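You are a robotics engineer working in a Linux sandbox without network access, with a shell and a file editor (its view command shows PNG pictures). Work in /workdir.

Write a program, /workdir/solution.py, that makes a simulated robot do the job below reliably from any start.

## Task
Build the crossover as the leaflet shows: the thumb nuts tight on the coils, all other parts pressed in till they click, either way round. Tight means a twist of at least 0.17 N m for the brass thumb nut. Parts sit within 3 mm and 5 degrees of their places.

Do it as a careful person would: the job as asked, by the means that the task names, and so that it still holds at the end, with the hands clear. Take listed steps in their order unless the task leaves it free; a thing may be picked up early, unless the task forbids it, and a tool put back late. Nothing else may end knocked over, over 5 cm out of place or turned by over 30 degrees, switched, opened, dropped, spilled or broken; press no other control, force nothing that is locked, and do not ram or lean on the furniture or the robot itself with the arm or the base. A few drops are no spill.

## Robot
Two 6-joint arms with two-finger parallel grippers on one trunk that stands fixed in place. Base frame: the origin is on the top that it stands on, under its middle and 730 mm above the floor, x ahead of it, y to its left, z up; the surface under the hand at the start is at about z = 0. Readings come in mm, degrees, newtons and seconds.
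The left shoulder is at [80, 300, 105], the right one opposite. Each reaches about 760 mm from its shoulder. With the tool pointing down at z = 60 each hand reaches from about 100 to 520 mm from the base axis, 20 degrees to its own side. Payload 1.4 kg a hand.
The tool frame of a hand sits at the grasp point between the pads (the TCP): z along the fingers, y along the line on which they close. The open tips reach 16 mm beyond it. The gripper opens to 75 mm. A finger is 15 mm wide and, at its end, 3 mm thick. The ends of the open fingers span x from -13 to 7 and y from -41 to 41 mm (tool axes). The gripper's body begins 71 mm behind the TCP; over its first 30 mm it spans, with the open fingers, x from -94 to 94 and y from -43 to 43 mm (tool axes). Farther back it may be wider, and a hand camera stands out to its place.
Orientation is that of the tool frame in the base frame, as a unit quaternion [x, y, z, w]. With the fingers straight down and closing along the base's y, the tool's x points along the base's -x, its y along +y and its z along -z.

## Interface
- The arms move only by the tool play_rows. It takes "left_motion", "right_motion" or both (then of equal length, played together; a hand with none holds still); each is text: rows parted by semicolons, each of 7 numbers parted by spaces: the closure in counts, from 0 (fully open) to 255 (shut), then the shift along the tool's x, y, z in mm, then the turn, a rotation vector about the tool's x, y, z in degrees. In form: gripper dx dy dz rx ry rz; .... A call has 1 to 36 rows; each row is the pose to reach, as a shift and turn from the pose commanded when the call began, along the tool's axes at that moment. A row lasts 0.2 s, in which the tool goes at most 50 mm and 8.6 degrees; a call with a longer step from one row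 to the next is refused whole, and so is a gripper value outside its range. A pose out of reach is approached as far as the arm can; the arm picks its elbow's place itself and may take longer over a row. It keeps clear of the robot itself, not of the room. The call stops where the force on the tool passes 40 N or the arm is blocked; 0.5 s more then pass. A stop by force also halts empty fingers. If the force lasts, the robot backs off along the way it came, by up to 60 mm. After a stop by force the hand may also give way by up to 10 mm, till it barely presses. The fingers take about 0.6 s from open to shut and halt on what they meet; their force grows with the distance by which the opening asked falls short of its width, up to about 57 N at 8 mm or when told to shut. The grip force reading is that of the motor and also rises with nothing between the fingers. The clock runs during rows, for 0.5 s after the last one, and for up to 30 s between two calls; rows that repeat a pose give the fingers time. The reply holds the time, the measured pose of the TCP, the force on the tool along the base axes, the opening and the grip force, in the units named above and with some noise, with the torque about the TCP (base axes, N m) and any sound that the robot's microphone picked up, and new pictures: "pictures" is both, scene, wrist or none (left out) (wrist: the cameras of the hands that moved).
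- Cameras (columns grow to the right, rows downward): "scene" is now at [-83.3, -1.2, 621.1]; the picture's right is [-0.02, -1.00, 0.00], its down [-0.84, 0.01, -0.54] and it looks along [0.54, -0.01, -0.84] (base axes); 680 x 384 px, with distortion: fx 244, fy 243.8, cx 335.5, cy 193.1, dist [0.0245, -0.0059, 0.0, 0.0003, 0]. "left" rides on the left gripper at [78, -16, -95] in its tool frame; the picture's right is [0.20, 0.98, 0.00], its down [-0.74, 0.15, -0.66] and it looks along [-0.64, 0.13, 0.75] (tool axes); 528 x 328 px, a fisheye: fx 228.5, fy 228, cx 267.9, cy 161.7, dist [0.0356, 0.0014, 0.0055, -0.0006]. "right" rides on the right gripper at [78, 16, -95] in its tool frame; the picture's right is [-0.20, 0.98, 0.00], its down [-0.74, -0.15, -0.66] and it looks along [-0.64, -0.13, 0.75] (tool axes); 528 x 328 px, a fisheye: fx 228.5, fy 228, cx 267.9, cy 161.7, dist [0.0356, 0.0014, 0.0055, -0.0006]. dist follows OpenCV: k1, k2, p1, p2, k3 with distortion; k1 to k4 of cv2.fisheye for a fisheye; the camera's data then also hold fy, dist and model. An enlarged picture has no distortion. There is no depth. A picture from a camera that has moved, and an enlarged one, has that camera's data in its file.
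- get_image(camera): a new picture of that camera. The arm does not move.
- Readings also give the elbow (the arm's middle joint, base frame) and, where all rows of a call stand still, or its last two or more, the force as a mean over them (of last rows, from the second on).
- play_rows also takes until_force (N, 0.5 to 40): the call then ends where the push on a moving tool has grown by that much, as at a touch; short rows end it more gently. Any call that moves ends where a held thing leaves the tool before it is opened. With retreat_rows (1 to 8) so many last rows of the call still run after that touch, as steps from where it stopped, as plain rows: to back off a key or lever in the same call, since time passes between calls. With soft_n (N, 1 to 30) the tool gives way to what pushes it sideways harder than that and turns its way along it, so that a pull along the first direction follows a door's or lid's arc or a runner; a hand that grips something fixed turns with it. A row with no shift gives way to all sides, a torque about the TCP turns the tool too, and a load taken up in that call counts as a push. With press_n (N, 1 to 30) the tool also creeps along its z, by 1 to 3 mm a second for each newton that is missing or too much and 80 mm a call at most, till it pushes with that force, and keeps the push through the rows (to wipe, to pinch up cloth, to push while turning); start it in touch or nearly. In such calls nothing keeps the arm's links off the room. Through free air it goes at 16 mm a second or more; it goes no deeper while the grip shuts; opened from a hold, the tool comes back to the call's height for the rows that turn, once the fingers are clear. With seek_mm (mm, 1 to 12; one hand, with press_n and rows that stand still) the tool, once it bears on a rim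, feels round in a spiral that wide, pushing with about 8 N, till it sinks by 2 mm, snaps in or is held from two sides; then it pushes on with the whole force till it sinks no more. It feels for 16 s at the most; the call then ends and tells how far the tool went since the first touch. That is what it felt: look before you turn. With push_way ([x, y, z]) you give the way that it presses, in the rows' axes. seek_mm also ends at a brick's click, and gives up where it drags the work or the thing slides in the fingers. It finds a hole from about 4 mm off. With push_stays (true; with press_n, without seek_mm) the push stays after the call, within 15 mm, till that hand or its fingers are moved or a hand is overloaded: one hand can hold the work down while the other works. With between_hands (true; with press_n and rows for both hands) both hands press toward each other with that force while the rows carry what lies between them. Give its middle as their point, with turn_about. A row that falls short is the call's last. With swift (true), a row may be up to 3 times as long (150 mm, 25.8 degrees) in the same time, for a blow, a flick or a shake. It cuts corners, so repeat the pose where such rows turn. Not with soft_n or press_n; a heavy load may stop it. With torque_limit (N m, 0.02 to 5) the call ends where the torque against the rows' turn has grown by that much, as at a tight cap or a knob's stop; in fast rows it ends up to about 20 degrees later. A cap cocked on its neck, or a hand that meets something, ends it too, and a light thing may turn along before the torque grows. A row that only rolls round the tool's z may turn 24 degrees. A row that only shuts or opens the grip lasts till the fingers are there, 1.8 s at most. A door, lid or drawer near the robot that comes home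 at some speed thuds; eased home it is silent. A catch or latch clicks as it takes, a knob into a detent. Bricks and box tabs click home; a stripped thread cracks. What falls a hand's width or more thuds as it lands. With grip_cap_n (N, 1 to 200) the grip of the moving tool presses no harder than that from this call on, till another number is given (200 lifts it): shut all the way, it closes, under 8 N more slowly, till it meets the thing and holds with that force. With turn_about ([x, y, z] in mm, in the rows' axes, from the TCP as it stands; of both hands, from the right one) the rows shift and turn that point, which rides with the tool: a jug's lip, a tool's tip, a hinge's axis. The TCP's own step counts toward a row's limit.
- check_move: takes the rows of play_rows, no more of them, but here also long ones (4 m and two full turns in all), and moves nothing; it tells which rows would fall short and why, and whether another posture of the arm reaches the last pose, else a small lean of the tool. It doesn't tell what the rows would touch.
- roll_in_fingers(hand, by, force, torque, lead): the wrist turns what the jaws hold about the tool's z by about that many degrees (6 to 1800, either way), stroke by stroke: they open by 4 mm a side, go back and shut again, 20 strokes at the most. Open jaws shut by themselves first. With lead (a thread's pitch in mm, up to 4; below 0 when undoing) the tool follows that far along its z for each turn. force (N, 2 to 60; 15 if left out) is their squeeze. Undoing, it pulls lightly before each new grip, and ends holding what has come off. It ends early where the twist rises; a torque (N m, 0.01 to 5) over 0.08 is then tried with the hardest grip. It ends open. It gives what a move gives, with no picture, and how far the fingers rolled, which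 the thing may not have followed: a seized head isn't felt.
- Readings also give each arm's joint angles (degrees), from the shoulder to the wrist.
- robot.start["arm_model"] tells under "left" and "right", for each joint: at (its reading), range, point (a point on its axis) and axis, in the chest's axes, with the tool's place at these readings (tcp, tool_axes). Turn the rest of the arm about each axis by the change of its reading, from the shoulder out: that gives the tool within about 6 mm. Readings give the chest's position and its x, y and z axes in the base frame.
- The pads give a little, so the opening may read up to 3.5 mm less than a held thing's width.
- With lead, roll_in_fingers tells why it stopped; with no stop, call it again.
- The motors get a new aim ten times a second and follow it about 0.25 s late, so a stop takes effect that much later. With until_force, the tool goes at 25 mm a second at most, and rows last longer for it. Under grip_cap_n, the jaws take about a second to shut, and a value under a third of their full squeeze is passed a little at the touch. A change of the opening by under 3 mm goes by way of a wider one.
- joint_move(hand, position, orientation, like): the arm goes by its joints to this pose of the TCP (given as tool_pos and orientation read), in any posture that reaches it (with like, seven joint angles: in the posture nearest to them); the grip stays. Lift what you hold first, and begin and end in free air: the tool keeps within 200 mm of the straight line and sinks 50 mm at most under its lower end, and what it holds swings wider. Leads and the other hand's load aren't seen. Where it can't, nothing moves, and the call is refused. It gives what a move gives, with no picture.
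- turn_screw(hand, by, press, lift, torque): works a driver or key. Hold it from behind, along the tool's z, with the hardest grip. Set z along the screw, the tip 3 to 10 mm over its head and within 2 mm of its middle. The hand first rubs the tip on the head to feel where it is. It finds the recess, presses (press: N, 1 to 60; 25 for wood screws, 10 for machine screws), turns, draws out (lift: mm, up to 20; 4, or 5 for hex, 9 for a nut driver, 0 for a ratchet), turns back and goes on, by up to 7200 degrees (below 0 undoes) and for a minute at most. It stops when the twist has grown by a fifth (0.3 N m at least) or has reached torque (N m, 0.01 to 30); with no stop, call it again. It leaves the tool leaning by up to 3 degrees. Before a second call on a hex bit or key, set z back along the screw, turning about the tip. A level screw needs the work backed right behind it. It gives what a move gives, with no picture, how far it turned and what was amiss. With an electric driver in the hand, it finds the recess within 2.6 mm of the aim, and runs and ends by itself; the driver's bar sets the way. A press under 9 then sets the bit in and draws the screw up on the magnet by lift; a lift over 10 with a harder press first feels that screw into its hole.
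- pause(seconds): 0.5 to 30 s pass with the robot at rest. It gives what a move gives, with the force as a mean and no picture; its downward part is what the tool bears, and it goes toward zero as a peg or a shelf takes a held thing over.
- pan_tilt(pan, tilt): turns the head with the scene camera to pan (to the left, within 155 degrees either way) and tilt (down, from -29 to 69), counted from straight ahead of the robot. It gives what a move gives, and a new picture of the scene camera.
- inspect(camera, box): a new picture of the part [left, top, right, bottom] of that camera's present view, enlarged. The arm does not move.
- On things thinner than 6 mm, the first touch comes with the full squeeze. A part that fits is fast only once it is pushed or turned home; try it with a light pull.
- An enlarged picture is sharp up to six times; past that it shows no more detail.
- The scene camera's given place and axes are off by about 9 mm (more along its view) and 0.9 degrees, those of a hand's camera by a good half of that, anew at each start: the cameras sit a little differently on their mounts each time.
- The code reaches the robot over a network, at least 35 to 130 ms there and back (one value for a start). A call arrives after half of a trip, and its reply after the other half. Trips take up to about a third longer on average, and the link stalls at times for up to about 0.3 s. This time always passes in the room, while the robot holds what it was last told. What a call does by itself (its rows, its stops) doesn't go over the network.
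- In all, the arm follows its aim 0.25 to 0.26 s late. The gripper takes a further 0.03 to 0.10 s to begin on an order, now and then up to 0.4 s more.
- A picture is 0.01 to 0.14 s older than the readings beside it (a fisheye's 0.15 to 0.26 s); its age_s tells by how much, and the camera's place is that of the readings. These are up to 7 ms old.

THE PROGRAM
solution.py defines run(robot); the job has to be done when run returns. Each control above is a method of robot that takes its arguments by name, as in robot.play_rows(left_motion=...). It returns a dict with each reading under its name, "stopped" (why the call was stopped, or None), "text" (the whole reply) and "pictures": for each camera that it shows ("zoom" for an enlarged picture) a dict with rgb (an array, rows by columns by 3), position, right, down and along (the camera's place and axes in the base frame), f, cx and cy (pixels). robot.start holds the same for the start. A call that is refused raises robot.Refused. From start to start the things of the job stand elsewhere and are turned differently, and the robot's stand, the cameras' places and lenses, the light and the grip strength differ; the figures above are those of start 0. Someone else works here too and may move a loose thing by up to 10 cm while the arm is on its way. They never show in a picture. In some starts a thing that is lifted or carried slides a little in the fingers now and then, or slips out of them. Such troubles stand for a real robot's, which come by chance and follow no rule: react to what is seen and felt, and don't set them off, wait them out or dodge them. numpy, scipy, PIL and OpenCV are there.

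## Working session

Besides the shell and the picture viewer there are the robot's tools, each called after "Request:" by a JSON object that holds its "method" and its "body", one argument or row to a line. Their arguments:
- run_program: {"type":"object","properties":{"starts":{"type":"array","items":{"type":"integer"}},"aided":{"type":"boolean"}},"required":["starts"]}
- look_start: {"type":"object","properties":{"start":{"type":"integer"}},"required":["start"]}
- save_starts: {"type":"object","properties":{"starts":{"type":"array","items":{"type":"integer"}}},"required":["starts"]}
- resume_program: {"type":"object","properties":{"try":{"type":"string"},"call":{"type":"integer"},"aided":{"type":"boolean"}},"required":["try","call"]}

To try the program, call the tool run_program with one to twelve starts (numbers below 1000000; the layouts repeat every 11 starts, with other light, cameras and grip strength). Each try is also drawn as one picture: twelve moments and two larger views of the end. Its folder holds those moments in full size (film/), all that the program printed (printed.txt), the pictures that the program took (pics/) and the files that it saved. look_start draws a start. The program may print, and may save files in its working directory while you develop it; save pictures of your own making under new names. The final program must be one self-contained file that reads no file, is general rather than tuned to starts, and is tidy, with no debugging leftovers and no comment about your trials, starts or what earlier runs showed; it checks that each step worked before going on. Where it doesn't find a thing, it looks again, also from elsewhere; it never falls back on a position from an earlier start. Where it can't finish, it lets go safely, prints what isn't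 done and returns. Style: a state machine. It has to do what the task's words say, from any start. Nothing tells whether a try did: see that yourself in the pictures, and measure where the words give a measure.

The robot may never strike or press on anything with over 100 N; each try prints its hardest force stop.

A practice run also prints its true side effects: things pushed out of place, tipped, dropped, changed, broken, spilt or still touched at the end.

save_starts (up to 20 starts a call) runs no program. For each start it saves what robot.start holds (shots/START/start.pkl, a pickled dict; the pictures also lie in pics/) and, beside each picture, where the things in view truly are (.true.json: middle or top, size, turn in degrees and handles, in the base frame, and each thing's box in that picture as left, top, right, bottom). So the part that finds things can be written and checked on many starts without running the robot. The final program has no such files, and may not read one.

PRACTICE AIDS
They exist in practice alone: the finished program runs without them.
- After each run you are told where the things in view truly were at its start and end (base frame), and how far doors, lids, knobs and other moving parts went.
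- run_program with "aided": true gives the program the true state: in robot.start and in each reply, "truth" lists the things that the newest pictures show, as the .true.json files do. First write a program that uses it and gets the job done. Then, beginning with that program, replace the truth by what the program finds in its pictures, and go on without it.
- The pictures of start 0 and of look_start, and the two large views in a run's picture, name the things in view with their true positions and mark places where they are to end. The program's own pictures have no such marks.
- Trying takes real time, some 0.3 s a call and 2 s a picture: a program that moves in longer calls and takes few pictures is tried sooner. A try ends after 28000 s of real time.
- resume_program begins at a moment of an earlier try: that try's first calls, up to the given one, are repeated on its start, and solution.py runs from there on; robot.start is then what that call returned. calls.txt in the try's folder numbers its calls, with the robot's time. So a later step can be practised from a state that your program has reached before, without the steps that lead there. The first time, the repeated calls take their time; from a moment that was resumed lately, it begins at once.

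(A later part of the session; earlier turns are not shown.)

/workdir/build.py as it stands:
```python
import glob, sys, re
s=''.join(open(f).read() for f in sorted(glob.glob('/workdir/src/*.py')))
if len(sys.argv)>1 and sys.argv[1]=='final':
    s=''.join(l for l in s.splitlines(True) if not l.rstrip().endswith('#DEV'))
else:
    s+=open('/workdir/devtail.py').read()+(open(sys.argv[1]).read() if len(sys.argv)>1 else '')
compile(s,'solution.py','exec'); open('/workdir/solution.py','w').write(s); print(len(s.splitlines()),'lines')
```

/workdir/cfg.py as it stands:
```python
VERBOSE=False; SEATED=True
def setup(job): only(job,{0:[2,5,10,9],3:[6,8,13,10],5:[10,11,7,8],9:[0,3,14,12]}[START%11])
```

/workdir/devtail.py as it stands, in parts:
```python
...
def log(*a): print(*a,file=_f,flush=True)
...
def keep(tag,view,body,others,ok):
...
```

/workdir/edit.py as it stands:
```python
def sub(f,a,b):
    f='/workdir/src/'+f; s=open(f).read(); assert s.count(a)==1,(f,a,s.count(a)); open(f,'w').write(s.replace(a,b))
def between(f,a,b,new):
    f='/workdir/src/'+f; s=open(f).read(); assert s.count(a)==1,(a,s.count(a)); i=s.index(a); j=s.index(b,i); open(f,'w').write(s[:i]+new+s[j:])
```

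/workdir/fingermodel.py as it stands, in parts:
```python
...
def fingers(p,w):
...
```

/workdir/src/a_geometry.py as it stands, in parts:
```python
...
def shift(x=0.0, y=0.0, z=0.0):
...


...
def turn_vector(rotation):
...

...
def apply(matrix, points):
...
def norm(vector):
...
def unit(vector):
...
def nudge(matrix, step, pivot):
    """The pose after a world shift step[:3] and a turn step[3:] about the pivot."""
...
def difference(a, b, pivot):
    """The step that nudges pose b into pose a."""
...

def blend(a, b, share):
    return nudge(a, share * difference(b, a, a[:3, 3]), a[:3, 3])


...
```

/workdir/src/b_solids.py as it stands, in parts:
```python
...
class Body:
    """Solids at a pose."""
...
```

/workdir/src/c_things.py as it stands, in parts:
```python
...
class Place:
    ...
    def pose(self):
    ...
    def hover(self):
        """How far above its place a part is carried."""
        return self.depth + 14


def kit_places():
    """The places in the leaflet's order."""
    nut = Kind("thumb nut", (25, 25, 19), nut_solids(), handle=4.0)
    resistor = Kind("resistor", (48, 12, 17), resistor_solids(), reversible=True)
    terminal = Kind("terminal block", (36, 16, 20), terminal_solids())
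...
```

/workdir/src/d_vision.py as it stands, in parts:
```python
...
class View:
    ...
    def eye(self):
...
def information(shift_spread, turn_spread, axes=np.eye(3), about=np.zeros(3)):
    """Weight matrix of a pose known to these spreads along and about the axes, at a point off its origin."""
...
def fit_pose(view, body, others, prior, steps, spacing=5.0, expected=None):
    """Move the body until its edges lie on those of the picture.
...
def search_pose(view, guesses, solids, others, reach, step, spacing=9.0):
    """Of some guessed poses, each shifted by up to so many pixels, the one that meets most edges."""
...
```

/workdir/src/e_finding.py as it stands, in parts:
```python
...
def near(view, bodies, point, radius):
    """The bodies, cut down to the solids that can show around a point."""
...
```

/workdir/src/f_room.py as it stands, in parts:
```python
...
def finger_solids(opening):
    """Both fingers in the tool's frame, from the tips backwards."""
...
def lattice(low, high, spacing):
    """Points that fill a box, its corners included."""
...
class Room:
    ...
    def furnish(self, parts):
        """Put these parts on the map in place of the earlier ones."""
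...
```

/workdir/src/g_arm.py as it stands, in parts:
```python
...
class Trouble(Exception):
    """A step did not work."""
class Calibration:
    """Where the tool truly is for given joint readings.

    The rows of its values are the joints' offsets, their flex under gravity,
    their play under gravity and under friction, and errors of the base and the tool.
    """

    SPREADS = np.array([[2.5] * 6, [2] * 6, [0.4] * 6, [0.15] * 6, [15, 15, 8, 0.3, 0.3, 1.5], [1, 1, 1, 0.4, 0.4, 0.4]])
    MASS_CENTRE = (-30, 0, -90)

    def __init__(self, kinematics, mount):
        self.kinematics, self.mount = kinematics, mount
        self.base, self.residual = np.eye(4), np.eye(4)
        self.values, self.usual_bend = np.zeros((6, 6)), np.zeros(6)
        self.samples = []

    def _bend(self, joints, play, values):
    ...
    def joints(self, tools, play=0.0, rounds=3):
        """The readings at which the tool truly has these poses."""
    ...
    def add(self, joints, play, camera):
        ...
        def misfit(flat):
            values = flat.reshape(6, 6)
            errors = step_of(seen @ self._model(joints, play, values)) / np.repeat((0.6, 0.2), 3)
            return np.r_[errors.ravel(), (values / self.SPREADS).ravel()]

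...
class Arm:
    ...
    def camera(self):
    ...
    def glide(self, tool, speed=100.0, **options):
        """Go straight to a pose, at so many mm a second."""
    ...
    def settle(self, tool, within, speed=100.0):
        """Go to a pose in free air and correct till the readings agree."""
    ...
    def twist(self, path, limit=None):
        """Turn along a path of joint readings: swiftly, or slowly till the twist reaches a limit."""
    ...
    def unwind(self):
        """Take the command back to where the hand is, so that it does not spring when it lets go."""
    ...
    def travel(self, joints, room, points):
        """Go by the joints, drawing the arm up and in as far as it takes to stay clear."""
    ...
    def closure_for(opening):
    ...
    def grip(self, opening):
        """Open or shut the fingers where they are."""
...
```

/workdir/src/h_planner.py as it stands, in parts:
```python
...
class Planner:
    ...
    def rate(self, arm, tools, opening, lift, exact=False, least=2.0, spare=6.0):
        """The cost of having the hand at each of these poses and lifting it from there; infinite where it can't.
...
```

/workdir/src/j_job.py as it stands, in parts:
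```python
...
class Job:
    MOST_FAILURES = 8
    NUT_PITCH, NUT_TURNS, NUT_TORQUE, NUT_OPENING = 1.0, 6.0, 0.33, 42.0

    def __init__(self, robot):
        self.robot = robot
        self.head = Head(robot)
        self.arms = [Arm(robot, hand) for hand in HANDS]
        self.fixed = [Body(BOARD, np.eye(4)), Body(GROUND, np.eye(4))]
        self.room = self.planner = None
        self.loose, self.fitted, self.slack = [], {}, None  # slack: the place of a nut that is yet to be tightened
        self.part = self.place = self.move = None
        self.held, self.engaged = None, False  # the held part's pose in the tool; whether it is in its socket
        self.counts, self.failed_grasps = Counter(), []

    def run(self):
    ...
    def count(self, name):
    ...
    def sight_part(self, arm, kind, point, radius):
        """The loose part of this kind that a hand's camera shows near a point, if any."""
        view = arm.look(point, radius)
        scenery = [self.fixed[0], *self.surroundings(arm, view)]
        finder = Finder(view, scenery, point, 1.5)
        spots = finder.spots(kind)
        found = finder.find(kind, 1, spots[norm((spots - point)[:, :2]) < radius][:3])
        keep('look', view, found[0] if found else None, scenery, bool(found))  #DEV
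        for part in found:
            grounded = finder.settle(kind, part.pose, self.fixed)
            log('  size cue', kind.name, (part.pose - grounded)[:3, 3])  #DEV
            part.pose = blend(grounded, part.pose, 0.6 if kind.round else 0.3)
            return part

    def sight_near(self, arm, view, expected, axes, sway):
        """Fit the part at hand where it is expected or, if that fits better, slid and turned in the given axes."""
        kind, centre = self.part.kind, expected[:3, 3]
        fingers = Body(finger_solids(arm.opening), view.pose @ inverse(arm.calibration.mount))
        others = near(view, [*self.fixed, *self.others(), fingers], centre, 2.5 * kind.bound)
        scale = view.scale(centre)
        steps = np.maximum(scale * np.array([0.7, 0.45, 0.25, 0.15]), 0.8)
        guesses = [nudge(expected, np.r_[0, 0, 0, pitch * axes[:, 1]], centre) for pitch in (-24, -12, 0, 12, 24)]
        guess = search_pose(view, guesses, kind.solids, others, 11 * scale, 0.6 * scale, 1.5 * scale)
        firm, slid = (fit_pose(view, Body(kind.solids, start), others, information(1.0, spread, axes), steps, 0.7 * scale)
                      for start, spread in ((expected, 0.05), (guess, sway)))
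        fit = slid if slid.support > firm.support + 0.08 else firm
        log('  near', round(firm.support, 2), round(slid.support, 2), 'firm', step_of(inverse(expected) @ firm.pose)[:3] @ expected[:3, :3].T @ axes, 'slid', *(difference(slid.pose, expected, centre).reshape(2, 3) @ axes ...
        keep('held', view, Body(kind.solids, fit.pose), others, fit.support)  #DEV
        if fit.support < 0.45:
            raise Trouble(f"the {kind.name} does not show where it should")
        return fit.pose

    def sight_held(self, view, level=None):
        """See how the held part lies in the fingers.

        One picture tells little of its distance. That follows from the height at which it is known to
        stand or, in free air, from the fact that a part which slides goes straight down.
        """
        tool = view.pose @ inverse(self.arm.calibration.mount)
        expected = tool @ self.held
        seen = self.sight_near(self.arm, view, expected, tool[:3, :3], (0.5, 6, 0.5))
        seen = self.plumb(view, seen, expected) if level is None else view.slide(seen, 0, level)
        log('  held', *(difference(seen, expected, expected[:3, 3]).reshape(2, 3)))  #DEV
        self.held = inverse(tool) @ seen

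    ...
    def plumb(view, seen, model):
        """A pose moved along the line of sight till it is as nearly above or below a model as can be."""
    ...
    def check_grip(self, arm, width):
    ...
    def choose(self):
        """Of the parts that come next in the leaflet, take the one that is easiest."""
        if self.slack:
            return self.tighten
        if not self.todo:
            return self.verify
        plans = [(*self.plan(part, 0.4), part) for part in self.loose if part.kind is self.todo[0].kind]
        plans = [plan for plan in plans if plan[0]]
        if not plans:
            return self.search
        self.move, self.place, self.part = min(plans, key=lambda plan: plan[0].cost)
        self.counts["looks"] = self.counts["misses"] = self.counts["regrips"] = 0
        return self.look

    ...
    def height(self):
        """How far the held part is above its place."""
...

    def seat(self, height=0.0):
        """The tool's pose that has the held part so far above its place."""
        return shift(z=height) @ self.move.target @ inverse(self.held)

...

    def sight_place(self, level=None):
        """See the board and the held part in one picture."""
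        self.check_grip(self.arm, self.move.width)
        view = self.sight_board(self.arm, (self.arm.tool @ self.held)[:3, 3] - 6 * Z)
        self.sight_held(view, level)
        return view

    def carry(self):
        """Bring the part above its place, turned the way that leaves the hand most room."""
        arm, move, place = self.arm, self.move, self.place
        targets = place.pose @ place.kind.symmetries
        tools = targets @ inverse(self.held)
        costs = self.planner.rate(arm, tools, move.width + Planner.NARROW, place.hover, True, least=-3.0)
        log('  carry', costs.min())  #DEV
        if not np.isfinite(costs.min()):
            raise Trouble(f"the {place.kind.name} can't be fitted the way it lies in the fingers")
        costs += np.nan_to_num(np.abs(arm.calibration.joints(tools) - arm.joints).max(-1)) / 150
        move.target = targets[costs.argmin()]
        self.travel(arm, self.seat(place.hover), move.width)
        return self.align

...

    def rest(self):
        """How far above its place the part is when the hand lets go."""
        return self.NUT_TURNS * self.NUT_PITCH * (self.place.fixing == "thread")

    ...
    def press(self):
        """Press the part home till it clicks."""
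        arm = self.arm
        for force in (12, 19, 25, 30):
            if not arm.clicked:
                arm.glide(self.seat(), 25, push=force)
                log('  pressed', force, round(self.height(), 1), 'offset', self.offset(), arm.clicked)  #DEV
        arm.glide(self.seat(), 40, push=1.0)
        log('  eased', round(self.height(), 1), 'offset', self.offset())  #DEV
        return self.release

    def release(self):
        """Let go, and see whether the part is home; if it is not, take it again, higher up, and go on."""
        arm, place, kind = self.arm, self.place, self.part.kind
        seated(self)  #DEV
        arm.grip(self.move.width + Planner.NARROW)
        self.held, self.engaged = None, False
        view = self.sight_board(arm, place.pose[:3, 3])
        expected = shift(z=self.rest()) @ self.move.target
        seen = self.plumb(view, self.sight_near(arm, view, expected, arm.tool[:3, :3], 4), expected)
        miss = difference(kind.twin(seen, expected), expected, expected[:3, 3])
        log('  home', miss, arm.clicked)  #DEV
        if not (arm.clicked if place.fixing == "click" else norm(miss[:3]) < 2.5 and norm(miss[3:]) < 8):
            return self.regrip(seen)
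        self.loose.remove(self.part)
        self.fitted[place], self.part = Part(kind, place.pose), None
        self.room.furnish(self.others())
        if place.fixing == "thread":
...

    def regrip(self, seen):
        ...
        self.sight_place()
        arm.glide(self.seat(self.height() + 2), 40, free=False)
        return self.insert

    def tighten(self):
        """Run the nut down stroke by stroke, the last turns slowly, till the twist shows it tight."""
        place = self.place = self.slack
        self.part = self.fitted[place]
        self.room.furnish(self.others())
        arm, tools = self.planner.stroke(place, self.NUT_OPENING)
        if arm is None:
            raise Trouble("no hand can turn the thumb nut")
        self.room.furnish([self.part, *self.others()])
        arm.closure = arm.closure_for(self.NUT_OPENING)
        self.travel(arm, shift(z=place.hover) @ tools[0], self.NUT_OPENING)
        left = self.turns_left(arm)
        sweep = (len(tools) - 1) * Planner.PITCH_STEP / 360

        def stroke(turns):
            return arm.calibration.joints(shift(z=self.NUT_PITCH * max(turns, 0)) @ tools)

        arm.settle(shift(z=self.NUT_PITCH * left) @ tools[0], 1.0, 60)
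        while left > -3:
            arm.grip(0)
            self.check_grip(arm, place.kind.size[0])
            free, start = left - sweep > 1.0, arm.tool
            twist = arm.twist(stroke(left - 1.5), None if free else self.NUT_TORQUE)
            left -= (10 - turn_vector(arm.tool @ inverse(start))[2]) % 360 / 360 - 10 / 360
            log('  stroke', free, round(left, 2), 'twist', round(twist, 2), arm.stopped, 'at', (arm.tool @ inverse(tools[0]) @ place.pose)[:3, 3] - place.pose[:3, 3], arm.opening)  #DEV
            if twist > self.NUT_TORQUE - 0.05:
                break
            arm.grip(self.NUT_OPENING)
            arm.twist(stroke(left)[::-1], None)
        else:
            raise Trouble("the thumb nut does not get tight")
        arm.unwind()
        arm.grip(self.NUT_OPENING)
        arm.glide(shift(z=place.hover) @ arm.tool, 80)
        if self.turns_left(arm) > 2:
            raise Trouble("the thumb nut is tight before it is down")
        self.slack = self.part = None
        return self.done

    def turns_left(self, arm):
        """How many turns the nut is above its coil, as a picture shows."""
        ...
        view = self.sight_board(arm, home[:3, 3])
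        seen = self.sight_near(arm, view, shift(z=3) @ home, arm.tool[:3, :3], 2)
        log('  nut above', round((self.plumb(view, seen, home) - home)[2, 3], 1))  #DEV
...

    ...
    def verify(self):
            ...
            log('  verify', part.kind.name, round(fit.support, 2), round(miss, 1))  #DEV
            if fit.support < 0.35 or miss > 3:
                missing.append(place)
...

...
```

```bash
cd /workdir; export OMP_NUM_THREADS=1; python - <<'E'
from edit import *
between('g_arm.py','    SPREADS = np.array','    MASS_CENTRE','''    USUAL = np.array([[0] * 6, [0, 0.6, 0.2, 0.4, 0.3, 0], [0, 0, 0, 0.1, 0.2, 0], [0] * 6,
                      [0, 0, 0, 0, -0.5, 0], [-0.85, 0, 0.2, 0, -1.15, 0]])
    SPREADS = np.array([[2.5] * 6, [1.5] * 6, [0.3] * 6, [0.15] * 6,
                        [15, 15, 8, 0.3, 0.3, 1.5], [1, 1, 1, 0.4, 0.4, 0.4]])
''')
sub('g_arm.py','self.values, self.usual_bend = np.zeros((6, 6)), np.zeros(6)','self.values, self.usual_bend = self.USUAL, np.zeros(6)')
sub('g_arm.py','(values / self.SPREADS).ravel()','((values - self.USUAL) / self.SPREADS).ravel()')
J='j_job.py'
sub(J,'part.pose = blend(grounded, part.pose, 0.6 if kind.round else 0.3)','part.pose = blend(grounded, part.pose, 0.6)')
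between(J,'    def sight_near(','    def sight_held','''    def sight_near(self, arm, view, expected, sway):
        """Fit the part at hand where it is expected or, if that is clearly better, slid or turned in the fingers."""
        kind, centre = self.part.kind, expected[:3, 3]
        tool = view.pose @ inverse(arm.calibration.mount)
        others = near(view, [*self.fixed, *self.others(), Body(finger_solids(arm.opening), tool)],
                      centre, 2.5 * kind.bound)
        scale = view.scale(centre)
        steps = np.maximum(scale * np.array([0.7, 0.45, 0.25, 0.15]), 0.8)

        def fit(pitches, spread):
            guesses = [nudge(expected, np.r_[0, 0, 0, pitch * tool[:3, 1]], centre) for pitch in pitches]
            start = search_pose(view, guesses or [expected], kind.solids, others,
                                11 * scale * bool(guesses), 0.6 * scale, 1.5 * scale)
            prior = information(1.0, spread, tool[:3, :3])
            return fit_pose(view, Body(kind.solids, start), others, prior, steps, 0.7 * scale)

        fits = [fit((), 0.05), fit((0,), 0.05), fit(range(-24, 25, 8), sway)]
        best = fits[np.argmax([fit.evidence / scale - doubt for fit, doubt in zip(fits, (0, 5, 15))])]
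        log('  near', [f'{f.support:.2f}/{f.evidence / scale:.0f}' for f in fits], 'moved', difference(fits[0].pose, expected, centre)[:3] @ tool[:3, :3], 'turned', difference(fits[2].pose, expected, centre)[3:] @ tool[:3, :3], 'SLID' * (best is fits[1]) + 'TURNED' * (best is fits[2]))  #DEV
        keep('held', view, Body(kind.solids, best.pose), others, best.support)  #DEV
        if best.support < 0.4:
            raise Trouble(f"the {kind.name} does not show where it should")
        return best.pose

''')
sub(J,'self.sight_near(self.arm, view, expected, tool[:3, :3], (0.5, 6, 0.5))','self.sight_near(self.arm, view, expected, (0.5, 6, 0.5))')
sub(J,'self.sight_near(arm, view, expected, arm.tool[:3, :3], 4)','self.sight_near(arm, view, expected, 4)')
sub(J,'self.sight_near(arm, view, shift(z=3) @ home, arm.tool[:3, :3], 2)','self.sight_near(arm, view, shift(z=3) @ home, 2)')
sub(J,'''        self.counts["looks"] = self.counts["misses"] = self.counts["regrips"] = 0
''','''        self.counts["looks"] = self.counts["regrips"] = 0
''')
sub(J,'''        self.counts, self.failed_grasps = Counter(), []
''','''        self.counts, self.failed_grasps, self.misses = Counter(), [], []
''')
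between(J,'    def seat(self','    def sight_place','''    def seat(self, height=0.0, aside=(0, 0)):
        """The tool's pose that has the held part so far above and beside its place."""
        return shift(*aside, height) @ self.move.target @ inverse(self.held)

    def offset(self):
        """How far the foot of the held part is beside its place."""
        foot = (0, 0, -np.sign(self.move.target[2, 2]) * self.part.kind.size[2] / 2)
        return (apply(self.arm.tool @ self.held, foot) - apply(self.move.target, foot))[:2]

''')
between(J,'    def carry(self','    def rest(self','''    def face_place(self):
        """Turn the part's target the way that leaves the hand most room."""
        arm, move, place = self.arm, self.move, self.place
        targets = place.pose @ place.kind.symmetries
        tools = targets @ inverse(self.held)
        costs = self.planner.rate(arm, tools, move.width + Planner.NARROW, place.hover, least=-3.0, spare=2.0)
        log('  facing', costs.min())  #DEV
        if not np.isfinite(costs.min()):
            raise Trouble(f"the {place.kind.name} can't be fitted the way it lies in the fingers")
        costs += np.nan_to_num(np.abs(arm.calibration.joints(tools) - arm.joints).max(-1)) / 150
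        move.target = targets[costs.argmin()]

    def carry(self):
        """Bring the part above its place."""
        self.face_place()
        self.travel(self.arm, self.seat(self.place.hover), self.move.width)
        self.misses = []
        return self.align

    def align(self):
        """Hold the part a little above its stud or socket and correct by a picture."""
        arm, gap = self.arm, self.place.depth + 6
        for _ in range(3):
            before = self.held
            self.sight_place()
            log('  offset', self.offset(), 'height', round(self.height(), 1))  #DEV
            if norm(turn_vector(inverse(before) @ self.held)) > 4:
                return self.carry if self.count("turns") < 6 else self.recover
            change = difference(self.seat(gap), arm.tool, arm.tool[:3, 3])
            if norm(change[:3]) < 3 and norm(change[3:]) < 2:
                break
            arm.settle(self.seat(gap), 2.0, 40)
        return self.insert

    def next_aim(self):
        """Where to try: close to the place, but away from the spots at which the part has stayed on the rim."""
        spots = lattice((-3, -3), (3, 3), 0.25)
        sight = unit((self.place.pose - self.arm.camera)[:2, 3])
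        belief = np.exp(-0.5 * ((spots @ sight / 1.3) ** 2 + (spots @ (-sight[1], sight[0]) / 0.7) ** 2))
        for miss in self.misses:
            belief *= 1 - 0.8 * np.exp(-0.5 * (norm(spots - miss) / 0.7) ** 2)
        return spots[(np.exp(-0.5 * (norm(spots[:, None] - spots) / 0.9) ** 2) @ belief).argmax()]

    def insert(self):
        """Lower the part; if it stays on the rim, see where it is and try again."""
        arm, place, aim = self.arm, self.place, self.next_aim()
        if self.misses:
            arm.glide(shift(z=5) @ arm.tool, 40, free=False)
            arm.glide(self.seat(place.depth + 6, aim), 40)
        arm.clicked = False
        arm.glide(self.seat(place.depth - 6, aim), 20, push=place.push)
        log('  entered', round(self.height() - place.depth, 1), 'aim', aim, 'offset', self.offset(), arm.clicked)  #DEV
        depth = place.depth if arm.clicked else self.sight_depth()
        if place.fixing == "click" and 1.3 < depth < 3:
            arm.glide(self.seat(place.depth - 6, aim), 20, push=14)
            log('  nudged', round(self.height() - place.depth, 1), arm.clicked)  #DEV
            depth = place.depth if arm.clicked else self.sight_depth()
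        if depth >= 3:
            self.engaged = True
            return self.press if place.fixing == "click" else self.lower
        if not self.misses or self.height() > place.depth:
            level = place.pose[2, 3] + place.depth
            self.held = inverse(arm.tool) @ along_ray(arm.tool @ self.held, arm.camera[:3, 3], level)
        self.misses.append(self.offset())
        log('  MISS', self.offset())  #DEV
        if len(self.misses) > 11:
            raise Trouble(f"the {place.kind.name} does not go in")
        return self.insert

    def sight_depth(self):
        """How far the part has gone in: by the hand's height and, till the rim has been felt, by the line of sight."""
        view, place = self.sight_place(), self.place
        sighted = (self.plumb(view, self.arm.tool @ self.held, place.pose) - place.pose)[2, 3]
        log('  depth', round(place.depth - sighted, 1), round(place.depth - self.height(), 1), 'offset', self.offset())  #DEV
        return place.depth - (self.height() if self.misses else (self.height() + sighted) / 2)

''')
sub('a_geometry.py','''def blend(a, b, share):''','''def along_ray(matrix, eye, level):
    """A pose moved to a height along the line of sight."""
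    ray = matrix[:3, 3] - eye
    return pose(matrix[:3, :3], eye + ray * (level - eye[2]) / ray[2])


def blend(a, b, share):''')
sub('c_things.py','''        return self.depth + 14
''','''        return self.depth + 14

    @property
    def push(self):
        """The force in newtons with which a part may land on the rim without turning in the fingers."""
        return min(160 / self.kind.size[0], 7) if self.fixing == "click" else 1.5
''')
sub(J,'for force in (12, 19, 25, 30):','for force in (14, 22, 30):')
sub(J,'''        arm.glide(self.seat(self.height() + 2), 40, free=False)
        return self.insert
''','''        arm.glide(self.seat(self.height() + 2), 40, free=False)
        self.misses = []
        return self.insert
''')
between(J,'    def tighten(self','    def turns_left','''    def tighten(self):
        """Run the nut down stroke by stroke, the last turns slowly, till the twist shows it tight."""
        place = self.place = self.slack
        self.part = self.fitted[place]
        self.room.furnish(self.others())
        arm, tools = self.planner.stroke(place, self.NUT_OPENING)
        if arm is None:
            raise Trouble("no hand can turn the thumb nut")
        self.room.furnish([self.part, *self.others()])
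        arm.closure = arm.closure_for(self.NUT_OPENING)
        self.travel(arm, shift(z=place.hover) @ tools[0], self.NUT_OPENING)
        left = self.turns_left(arm)
        sweep = (len(tools) - 1) * Planner.PITCH_STEP / 360

        def stroke(turns):
            return arm.calibration.joints(shift(z=self.NUT_PITCH * max(turns, 0)) @ tools)

        arm.settle(shift(z=self.NUT_PITCH * left) @ tools[0], 1.0, 60)
        while True:
            arm.grip(0)
            self.check_grip(arm, place.kind.size[0])
            if left - sweep > 1.0:
                arm.twist(stroke(left - 1.5))
            elif self.snug(arm, stroke(left - 1.5)):
                break
            reached = norm(stroke(left) - arm.joints).argmin()
            left -= reached * Planner.PITCH_STEP / 360
            log('  stroke', round(left, 2), 'twist', round(arm.moment[2], 2), 'at', (arm.tool @ inverse(tools[reached]) @ place.pose)[:3, 3] - place.pose[:3, 3], arm.opening)  #DEV
            if left < -3:
                raise Trouble("the thumb nut does not get tight")
            arm.grip(self.NUT_OPENING)
            arm.twist(stroke(left)[reached::-1])
        arm.unwind()
        arm.grip(self.NUT_OPENING)
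        arm.glide(shift(z=place.hover) @ arm.tool, 80)
        if self.turns_left(arm) > 2:
            raise Trouble("the thumb nut is tight before it is down")
        self.slack = self.part = None
        return self.done

    def snug(self, arm, path):
        """Turn the nut slowly along a stroke, and step by step once it bears. Tells whether it is tight."""
        at = 0
        while at < len(path) - 1:
            at += 1
            arm.twist(path[at:at + 1])
            log('  snug', at, round(arm.moment[2], 2))  #DEV
            if arm.moment[2] > self.NUT_TIGHT:
                return True
            if arm.moment[2] < self.NUT_BEARS and at < len(path) - 4:
                arm.twist(path[at + 1:-2], self.NUT_BEARS)
                at = norm(path - arm.joints).argmin()
        return False

''')
sub(J,'NUT_PITCH, NUT_TURNS, NUT_TORQUE, NUT_OPENING = 1.0, 6.0, 0.33, 42.0','NUT_PITCH, NUT_TURNS, NUT_OPENING = 1.0, 6.0, 42.0\n    NUT_BEARS, NUT_TIGHT = 0.14, 0.32  # twists in N m')
sub(J,'if fit.support < 0.35 or miss > 3:','if fit.support < 0.35 or miss > 5:')
E
grep -n "slide(" src/*.py; grep -n "def best_shift" -A10 src/d_vision.py | head -3
```

```text
src/d_vision.py:57:    def slide(self, matrix, pixels, level=None):
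src/e_finding.py:157:            laid = self.view.slide(matrix, pixels, level + kind.below(matrix))
src/e_finding.py:183:            laid = view.slide(guess, 0, level + kind.below(guess))
src/i_head.py:66:        guess = view.slide(guess, 0, TABLE_TOP)
src/j_job.py:147:        seen = self.plumb(view, seen, expected) if level is None else view.slide(seen, 0, level)
137:def best_shift(view, edges, reach, step):
138-    """The shift of the whole outline in the picture that meets most edges, and how well."""
139-    grid = step * np.arange(-int(reach / step), int(reach / step) + 1)
```

```bash
cd /workdir; export OMP_NUM_THREADS=1; python - <<'E'
from edit import *
sub('j_job.py','''                return self.carry if self.count("turns") < 6 else self.recover
''','''                if self.count("turns") % 4 == 0:
                    raise Trouble(f"the {self.part.kind.name} keeps turning in the fingers")
                return self.carry
''')
E
echo "VERBOSE=False; SEATED=False" > cfg.py; python build.py cfg.py; python -c "import solution" ; rm -f log.txt
```

```text
2232 lines
```

Request:
{"method": "run_program", "body": {
  "starts": [6,7,8,10]
}}

```text
start 6: the program ran to its end; ended at 1687 s after 963 calls; force stops 0; side effects: none; picture: runs/025_start6/film.png
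truly, at the start (base frame, mm): large copper coil middle [194.0, 241.0, 26.0], turned 16.0 degrees; medium copper coil middle [451.0, 395.0, 24.0], turned 25.0 degrees; small copper coil middle [486.0, 198.0, 22.0], turned 158.0 degrees; brass thumb nut middle [313.0, 384.0, 21.0], turned 18.0 degrees; brass thumb nut middle [242.0, 75.0, 21.0], turned 66.0 degrees; brass thumb nut middle [155.0, 87.0, 10.0], turned 27.0 degrees; ceramic resistor middle [547.0, -172.0, 9.0], turned 20.0 degrees; ceramic resistor middle [180.0, -15.0, 16.0], turned -101.0 degrees; green terminal block middle [296.0, -333.0, 8.0], turned 45.0 degrees; green terminal block middle [140.0, -219.0, 10.0], turned 134.0 degrees; orange blade fuse middle [197.0, -239.0, 22.0], turned -78.0 degrees; yellow can capacitor middle [443.0, -254.0, 34.0], turned -164.0 degrees; blue can capacitor middle [569.0, -263.0, 20.0], turned 127.0 degrees; red can capacitor middle [359.0, -187.0, 29.0], turned -54.0 degrees; black can capacitor middle [268.0, -247.0, 26.0], turned 43.0 degrees; circuit board middle [357.0, 65.0, 38.0], turned -90.0 degrees
truly, at the end (base frame, mm): large copper coil middle [398.0, 150.0, 37.0], turned -39.0 degrees; medium copper coil middle [398.0, 74.0, 35.0], turned -58.0 degrees; small copper coil middle [397.0, 6.0, 33.0], turned 75.0 degrees; brass thumb nut middle [398.0, 6.0, 53.0], turned -108.0 degrees; brass thumb nut middle [398.0, 74.0, 57.0], turned 105.0 degrees; brass thumb nut middle [398.0, 151.0, 61.0], turned 47.0 degrees; ceramic resistor middle [318.0, -39.0, 31.0], turned -91.0 degrees; ceramic resistor middle [318.0, -6.0, 31.0], turned 90.0 degrees; green terminal block middle [296.0, -333.0, 8.0], turned 45.0 degrees; green terminal block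 middle [140.0, -219.0, 10.0], turned 134.0 degrees; orange blade fuse middle [197.0, -239.0, 22.0], turned -78.0 degrees; yellow can capacitor middle [443.0, -254.0, 34.0], turned -164.0 degrees; blue can capacitor middle [569.0, -263.0, 20.0], turned 127.0 degrees; red can capacitor middle [359.0, -187.0, 29.0], turned -54.0 degrees; black can capacitor middle [268.0, -247.0, 26.0], turned 42.0 degrees; cable reeler crank middle [306.0, 680.0, 312.0], turned to 0.0 degrees (shut 0.0, open 360.0)
truly, parts that move: flight case left latch turns from 0 (shut) to 70 (open) degrees: 0 at the start, 0 to 0 on the way, 0 at the end; cable reeler crank turns from 0 (shut) to 360 (open) degrees: 0 at the start, 0 to 0 on the way, 0 at the end
carry: the large coil can't be fitted the way it lies in the fingers
Fitted: the large coil at (40, 85).
Fitted: the medium coil at (40, 8).
Fitted: the small coil at (40, -60).
Fitted: the thumb nut at (40, 85).
Fitted: the thumb nut at (40, 8).
Fitted: the thumb nut at (40, -60).
Fitted: the resistor at (-40, -72).
release: the resistor does not go home
release: the resistor does not go home
release: the resistor does not go home
release: the resistor does not go home
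release: the resistor does not go home
grasp: the resistor does not show where it should
release: the resistor does not go home
release: the resistor does not go home
release: the resistor does not go home
Not done: the resistor at (-40, -105) is not fitted.
Not done: the terminal block at (0, 139) is not fitted.
Not done: the terminal block at (0, -139) is not fitted.
Not done: the fuse at (48, -112) is not fitted.
Not done: the black capacitor at (-37, -36) is not fitted.
Not done: the red capacitor at (-37, 3) is not fitted.
Not done: the blue capacitor at (-37, 47) is not fitted.
Not done: the yellow capacitor at (-37, 95) is not fitted.

start 7: the program ran to its end; ended at 1028 s after 553 calls; force stops 0; side effects: xo nut1 is still touched; picture: runs/025_start7/film.png
truly, at the start (base frame, mm): large copper coil middle [379.0, 412.0, 26.0], turned -30.0 degrees; medium copper coil middle [483.0, 133.0, 24.0], turned 78.0 degrees; small copper coil middle [492.0, 259.0, 22.0], turned -133.0 degrees; brass thumb nut middle [215.0, 146.0, 21.0], turned -9.0 degrees; brass thumb nut middle [567.0, 323.0, 10.0], turned 83.0 degrees; brass thumb nut middle [221.0, 336.0, 21.0], turned -22.0 degrees; ceramic resistor middle [481.0, -233.0, 20.0], turned 59.0 degrees; ceramic resistor middle [481.0, -172.0, 20.0], turned 31.0 degrees; green terminal block middle [163.0, 120.0, 10.0], turned 176.0 degrees; green terminal block middle [230.0, -7.0, 21.0], turned 86.0 degrees; orange blade fuse middle [174.0, -194.0, 5.0], turned 143.0 degrees; yellow can capacitor middle [477.0, -65.0, 34.0], turned -53.0 degrees; blue can capacitor middle [393.0, -263.0, 31.0], turned -122.0 degrees; red can capacitor middle [550.0, -270.0, 18.0], turned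 -174.0 degrees; black can capacitor middle [158.0, -73.0, 15.0], turned 113.0 degrees; circuit board middle [357.0, 65.0, 38.0], turned -90.0 degrees
truly, at the end (base frame, mm): large copper coil middle [398.0, 151.0, 37.0], turned 91.0 degrees; medium copper coil middle [397.0, 74.0, 35.0], turned 18.0 degrees; small copper coil middle [398.0, 6.0, 33.0], turned -154.0 degrees; brass thumb nut middle [398.0, 151.0, 61.0], turned 2.0 degrees; brass thumb nut middle [235.0, -64.0, 97.0], turned 149.0 degrees; brass thumb nut middle [397.0, 74.0, 57.0], turned -92.0 degrees; ceramic resistor middle [481.0, -233.0, 20.0], turned 59.0 degrees; ceramic resistor middle [481.0, -172.0, 20.0], turned 31.0 degrees; green terminal block middle [163.0, 120.0, 10.0], turned 176.0 degrees; yellow can capacitor middle [477.0, -65.0, 34.0], turned -53.0 degrees; blue can capacitor middle [393.0, -263.0, 31.0], turned -122.0 degrees; red can capacitor middle [550.0, -270.0, 18.0], turned -174.0 degrees; circuit board middle [357.0, 66.0, 38.0], turned -90.0 degrees; crossover kit board middle [357.0, 65.0, 10.0], turned -90.0 degrees; crossover leaflet middle [649.0, 43.0, 133.0], turned -93.0 degrees
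truly, parts that move: flight case left latch turns from 0 (shut) to 70 (open) degrees: 0 at the start, 0 to 0 on the way, 0 at the end; cable reeler crank turns from 0 (shut) to 360 (open) degrees: 0 at the start, 0 to 0 on the way, 0 at the end
carry: the large coil can't be fitted the way it lies in the fingers
carry: the large coil can't be fitted the way it lies in the fingers
carry: the large coil can't be fitted the way it lies in the fingers
carry: the large coil can't be fitted the way it lies in the fingers
Fitted: the large coil at (40, 85).
carry: the medium coil can't be fitted the way it lies in the fingers
carry: the medium coil can't be fitted the way it lies in the fingers
carry: the medium coil can't be fitted the way it lies in the fingers
Fitted: the medium coil at (40, 8).
carry: the small coil can't be fitted the way it lies in the fingers
Fitted: the small coil at (40, -60).
Fitted: the thumb nut at (40, 85).
Fitted: the thumb nut at (40, 8).
release: the thumb nut does not show where it should
set_down: the left arm was stopped: out of reach
recover: the left arm was stopped: out of reach
recover: there is no room to put the thumb nut down
recover: there is no room to put the thumb nut down
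recover: there is no room to put the thumb nut down
recover: there is no room to put the thumb nut down
recover: there is no room to put the thumb nut down
recover: there is no room to put the thumb nut down
stop: there is no room to put the thumb nut down
Not done: the thumb nut at (40, -60) is not fitted.
Not done: the resistor at (-40, -72) is not fitted.
Not done: the resistor at (-40, -105) is not fitted.
Not done: the terminal block at (0, 139) is not fitted.
Not done: the terminal block at (0, -139) is not fitted.
Not done: the fuse at (48, -112) is not fitted.
Not done: the black capacitor at (-37, -36) is not fitted.
Not done: the red capacitor at (-37, 3) is not fitted.
Not done: the blue capacitor at (-37, 47) is not fitted.
Not done: the yellow capacitor at (-37, 95) is not fitted.

start 8: the program ran to its end; ended at 859 s after 454 calls; force stops 0; side effects: none; picture: runs/025_start8/film.png
truly, at the start (base frame, mm): large copper coil middle [536.0, 355.0, 23.0], turned -148.0 degrees; medium copper coil middle [356.0, 359.0, 24.0], turned 104.0 degrees; small copper coil middle [280.0, 423.0, 22.0], turned -140.0 degrees; brass thumb nut middle [165.0, 143.0, 10.0], turned -48.0 degrees; brass thumb nut middle [181.0, 39.0, 11.0], turned 94.0 degrees; brass thumb nut middle [437.0, 423.0, 21.0], turned 170.0 degrees; ceramic resistor middle [231.0, -215.0, 20.0], turned 50.0 degrees; ceramic resistor middle [568.0, -192.0, 9.0], turned -174.0 degrees; green terminal block middle [248.0, 179.0, 21.0], turned 171.0 degrees; green terminal block middle [247.0, 5.0, 21.0], turned -4.0 degrees; orange blade fuse middle [549.0, -265.0, 5.0], turned -132.0 degrees; yellow can capacitor middle [426.0, -327.0, 23.0], turned -50.0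 degrees; blue can capacitor middle [245.0, -281.0, 31.0], turned -178.0 degrees; red can capacitor middle [475.0, -116.0, 29.0], turned 0.0 degrees; black can capacitor middle [341.0, -323.0, 15.0], turned -31.0 degrees; circuit board middle [357.0, 65.0, 38.0], turned -90.0 degrees
truly, at the end (base frame, mm): large copper coil middle [397.0, 151.0, 37.0], turned 153.0 degrees; medium copper coil middle [397.0, 73.0, 35.0], turned 82.0 degrees; small copper coil middle [397.0, 6.0, 33.0], turned 142.0 degrees; brass thumb nut middle [398.0, 150.0, 61.0], turned -31.0 degrees; brass thumb nut middle [398.0, 73.0, 57.0], turned 117.0 degrees; brass thumb nut middle [397.0, 5.0, 53.0], turned 70.0 degrees; ceramic resistor middle [317.0, -39.0, 31.0], turned 90.0 degrees; ceramic resistor middle [568.0, -192.0, 9.0], turned -174.0 degrees; green terminal block middle [248.0, 179.0, 21.0], turned 171.0 degrees; green terminal block middle [237.0, -46.0, 21.0], turned -8.0 degrees; orange blade fuse middle [549.0, -265.0, 5.0], turned -132.0 degrees; yellow can capacitor middle [426.0, -327.0, 23.0], turned -50.0 degrees; blue can capacitor middle [245.0, -281.0, 31.0], turned -178.0 degrees; red can capacitor middle [475.0, -116.0, 29.0], turned 0.0 degrees; black can capacitor middle [341.0, -323.0, 15.0], turned -31.0 degrees; cable reeler crank middle [306.0, 680.0, 312.0], turned to 0.0 degrees (shut 0.0, open 360.0)
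truly, parts that move: flight case left latch turns from 0 (shut) to 70 (open) degrees: 0 at the start, 0 to 0 on the way, 0 at the end; cable reeler crank turns from 0 (shut) to 360 (open) degrees: 0 at the start, 0 to 0 on the way, 0 at the end
Fitted: the large coil at (40, 85).
Fitted: the medium coil at (40, 8).
Fitted: the small coil at (40, -60).
Fitted: the thumb nut at (40, 85).
Fitted: the thumb nut at (40, 8).
Fitted: the thumb nut at (40, -60).
Fitted: the resistor at (-40, -105).
There is no resistor that a hand can take.
Not done: the resistor at (-40, -72) is not fitted.
Not done: the terminal block at (0, 139) is not fitted.
Not done: the terminal block at (0, -139) is not fitted.
Not done: the fuse at (48, -112) is not fitted.
Not done: the black capacitor at (-37, -36) is not fitted.
Not done: the red capacitor at (-37, 3) is not fitted.
Not done: the blue capacitor at (-37, 47) is not fitted.
Not done: the yellow capacitor at (-37, 95) is not fitted.

start 10: the program ran to its end; ended at 1458 s after 819 calls; force stops 0; side effects: none; picture: runs/025_start10/film.png
truly, at the start (base frame, mm): large copper coil middle [214.0, 365.0, 26.0], turned 75.0 degrees; medium copper coil middle [489.0, 343.0, 24.0], turned -114.0 degrees; small copper coil middle [500.0, 116.0, 22.0], turned 76.0 degrees; brass thumb nut middle [202.0, 120.0, 21.0], turned 22.0 degrees; brass thumb nut middle [221.0, 254.0, 21.0], turned -144.0 degrees; brass thumb nut middle [306.0, 299.0, 21.0], turned 117.0 degrees; ceramic resistor middle [144.0, -237.0, 9.0], turned -179.0 degrees; ceramic resistor middle [187.0, -53.0, 18.0], turned -90.0 degrees; green terminal block middle [161.0, 48.0, 10.0], turned -16.0 degrees; green terminal block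 middle [218.0, -334.0, 8.0], turned -162.0 degrees; orange blade fuse middle [153.0, -105.0, 11.0], turned -17.0 degrees; yellow can capacitor middle [325.0, -126.0, 34.0], turned 152.0 degrees; blue can capacitor middle [542.0, -215.0, 15.0], turned 89.0 degrees; red can capacitor middle [289.0, -336.0, 18.0], turned -157.0 degrees; black can capacitor middle [454.0, -299.0, 26.0], turned -35.0 degrees; circuit board middle [357.0, 65.0, 38.0], turned -90.0 degrees
truly, at the end (base frame, mm): large copper coil middle [398.0, 150.0, 37.0], turned -46.0 degrees; medium copper coil middle [398.0, 73.0, 35.0], turned 72.0 degrees; small copper coil middle [397.0, 5.0, 33.0], turned -168.0 degrees; brass thumb nut middle [397.0, 5.0, 53.0], turned 55.0 degrees; brass thumb nut middle [398.0, 150.0, 61.0], turned -160.0 degrees; brass thumb nut middle [398.0, 73.0, 57.0], turned 154.0 degrees; ceramic resistor middle [317.0, -40.0, 31.0], turned 90.0 degrees; ceramic resistor middle [317.0, -7.0, 31.0], turned -91.0 degrees; green terminal block middle [359.0, 204.0, 32.0], turned 90.0 degrees; green terminal block middle [357.0, -74.0, 32.0], turned 90.0 degrees; orange blade fuse middle [405.0, -46.0, 35.0], turned -90.0 degrees; yellow can capacitor middle [322.0, 160.0, 45.0], turned 136.0 degrees; blue can capacitor middle [321.0, 113.0, 43.0], turned 119.0 degrees; red can capacitor middle [321.0, 68.0, 40.0], turned 51.0 degrees; black can capacitor middle [320.0, 29.0, 37.0], turned 20.0 degrees; cable reeler crank middle [306.0, 680.0, 312.0], turned to 0.0 degrees (shut 0.0, open 360.0)
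truly, parts that move: flight case left latch turns from 0 (shut) to 70 (open) degrees: 0 at the start, 0 to 0 on the way, 0 at the end; cable reeler crank turns from 0 (shut) to 360 (open) degrees: 0 at the start, 0 to 0 on the way, 0 at the end
carry: the left arm was stopped: stopped in row 6 (left hand): the held thing left the tool; the commanded pose is now the measured one
carry: the large coil can't be fitted the way it lies in the fingers
carry: the large coil can't be fitted the way it lies in the fingers
Fitted: the large coil at (40, 85).
carry: the medium coil can't be fitted the way it lies in the fingers
carry: the medium coil can't be fitted the way it lies in the fingers
carry: the medium coil can't be fitted the way it lies in the fingers
Fitted: the medium coil at (40, 8).
carry: the small coil can't be fitted the way it lies in the fingers
Fitted: the small coil at (40, -60).
Fitted: the thumb nut at (40, 85).
Fitted: the thumb nut at (40, 8).
Fitted: the thumb nut at (40, -60).
Fitted: the resistor at (-40, -72).
Fitted: the resistor at (-40, -105).
Fitted: the terminal block at (0, 139).
Fitted: the terminal block at (0, -139).
Fitted: the fuse at (48, -112).
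Fitted: the black capacitor at (-37, -36).
Fitted: the red capacitor at (-37, 3).
Fitted: the blue capacitor at (-37, 47).
Fitted: the yellow capacitor at (-37, 95).
```

```bash
cd /workdir; sed -n '/plan resistor/,$p' runs/025_start8/log.txt | grep -v -e travel -e register | sed -e 's/  */ /g' | cut -c1-200 | grep -e plan -e found -e seen -e search -e TROU | cut -c1-150 | tail -22; echo; sed -n '/\[choose\]/,/TROUBLE/p' runs/025_start7/log.txt | sed -e 's/  */ /g' | cut -c1-200 | head -14;  echo; grep -n -e "plan thumb" -e "seen" -e TROUBLE -e "  home" -e "!" runs/025_start7/log.txt | sed -e 's/  */ /g' | cut -c1-250 | tail -32
```

```text
 plan resistor [-126. -280. -3. 0. -0. 140.] right 12 27.0 [-126. -280. 13. 0. 0. -40.] cost 1.7 True [ -40. -105. 8. 0. 0. 0.]
 seen 0.98 0.85 [ 0.75 -1. 0.27] tilt 0.1
 plan resistor [-126. -281. -2. 0. -0. 140.] right 12 27.0 [-126. -281. 14. 0. 0. -40.] cost 1.7 True [ -40. -105. 8. 0. 0. 0.]
[search] t=726 real=1251 call=396
 found 6 of 8 [('yellow capacitor', [70.0, -394.0, 0.0]), ('blue capacitor', [-112.0, -346.0, 9.0]), ('red capacitor', [118.0, -182.0, 6.0]), ('black 
[search] t=730 real=1283 call=405
 found 6 of 8 [('yellow capacitor', [69.0, -394.0, 2.0]), ('blue capacitor', [-112.0, -346.0, 9.0]), ('red capacitor', [118.0, -182.0, 6.0]), ('black 
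[search] t=749 real=1322 call=412
 found 6 of 8 [('yellow capacitor', [70.0, -392.0, 2.0]), ('blue capacitor', [-111.0, -346.0, 9.0]), ('red capacitor', [118.0, -181.0, 6.0]), ('black 
[search] t=836 real=1461 call=447
 found 6 of 8 [('yellow capacitor', [70.0, -393.0, 0.0]), ('blue capacitor', [-113.0, -346.0, 9.0]), ('red capacitor', [118.0, -182.0, 6.0]), ('black 
[search] t=858 real=1507 call=454

[choose] t=90 real=139 call=42
 plan large coil [ 23. 347. 4. 0. -0. 6.] left 58 73.0 [ 23. 342. 14. 22. 24. -82.] cost 5.5 True [40. 85. 15. 0. 0. 0.]
[look] t=90 real=144 call=42
 travel right share 0 spare 59.5
 travel left share 0 spare 9.8 #16
 size cue large coil [-0.09 0.09 0.99]
 seen 0.95 0.93 [-1.03 0.44 0.81] tilt 0.0
 plan large coil [ 22. 348. 5. 0. 0. 6.] left 58 73.0 [ 22. 342. 15. 22. 24. -82.] cost 5.4 True [40. 85. 15. 0. 0. 0.]
[grasp] t=104 real=159 call=46
 near ['0.93/99', '0.93/99', '0.93/98'] moved [ 0.3 -0.08 -0.46] turned [ 0.21 -0.12 0.1 ] #17
 held [-0.03 -0.05 -0. ] [-0. 0.01 0. ]
[carry] t=116 real=171 call=52
 facing inf
TROUBLE the large coil can't be fitted the way it lies in the fingers

379: plan thumb nut [-142. 81. -2. 0. -0. -10.] left 25 40.0 [-142. 81. 14. 0. -0. 20.] cost 0.4 True [40. 85. 40. 0. 0. 0.]
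383: seen 0.76 1.0 [-0.24 -0.75 0.07] tilt 0.0
384: plan thumb nut [-142. 81. -2. 0. -0. -10.] left 25 40.0 [-142. 81. 14. 0. -0. 20.] cost 0.6 True [40. 85. 40. 0. 0. 0.]
410: home [-0.3 0.12 0.13 -0.04 0.03 -0. ] False
426: ! {'stopped': 'stopped in row 13 (left hand): the torque grew by the amount asked; the commanded pose is now the measured one'}
434: plan thumb nut [-135. 272. -2. 0. -0. -5.] left 25 40.0 [-135. 272. 14. 0. 0. -95.] cost 0.4 True [40. 8. 36. 0. 0. 0.]
435: plan thumb nut [208. 256. -10. 81. -48. -48.] left 25 40.0 [199. 252. -0. 8. -29. 28.] cost 12.5 False [-126. 101. 0. 15. -0. -0.]
439: seen 0.73 1.0 [-0.53 0.25 0.3 ] tilt 0.0
440: plan thumb nut [-136. 272. -1. -0. 0. -5.] left 25 40.0 [-136. 272. 14. -0. 0. -95.] cost 0.7 True [40. 8. 36. 0. 0. 0.]
466: home [-0.13 0.09 0.38 0.07 -0.04 -0. ] False
485: ! {'stopped': 'stopped in row 21 (left hand): the torque grew by the amount asked; the commanded pose is now the measured one'}
495: plan thumb nut [208. 256. -10. 81. -48. -48.] left 25 40.0 [198. 251. -1. 9. -37. 28.] cost 12.6 True [ 40. -60. 32. 0. 0. 0.]
499: seen 0.58 0.74 [ 0.15 3.32 -1.97] tilt 180.0
500: plan thumb nut [ 208. 260. -12. -155. 92. 0.] left 25 40.0 [201. 256. -2. 8. -29. 28.] cost 25.5 False [-126. 100. 3. 105. -0. -0.]
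509: plan thumb nut [-126. 100. 1. 90. -0. -0.] right 25 40.0 [-126. 89. 10. 29. -29. 86.] cost 13.0 True [ 40. -60. 32. 0. 0. 0.]
514: seen 0.79 0.99 [-1.89 3.15 0.19] tilt 90.1
515: plan thumb nut [-128. 103. 1. 90. 1. 1.] right 25 40.0 [-128. 89. 14. 30. -29. 88.] cost 13.4 True [ 40. -60. 32. 0. 0. 0.]
567:TROUBLE the thumb nut does not show where it should
596: plan thumb nut [ 8. -48. 14. 62. -79. -79.] left 25 40.0 [ -3. -45. 23. -4. -37. -13.] cost 12.6 True [ 40. -60. 32. 0. 0. 0.]
600: seen 0.65 0.5 [ 0.48 -0.48 -0.31] tilt 94.9
601: plan thumb nut [ 9. -48. 14. 66. -82. -76.] left 25 40.0 [ -4. -45. 27. -4. -35. -12.] cost 13.7 False [-127. -130. -1. 5. 7. 105.]
609: ! {'left hand out of reach, approached as far as the arm can': "row 2 (row 2: the arm would meet the robot's body; short by 3.0 mm and 0.0 degrees)"}
610:TROUBLE the left arm was stopped: out of reach
613: ! {'left hand out of reach, approached as far as the arm can': "row 2 (row 2: the arm would meet the robot's body; short by 8.0 mm and 0.0 degrees)"}
614:TROUBLE the left arm was stopped: out of reach
616:TROUBLE there is no room to put the thumb nut down
618:TROUBLE there is no room to put the thumb nut down
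620:TROUBLE there is no room to put the thumb nut down
622:TROUBLE there is no room to put the thumb nut down
624:TROUBLE there is no room to put the thumb nut down
626:TROUBLE there is no room to put the thumb nut down
628:TROUBLE there is no room to put the thumb nut down
```

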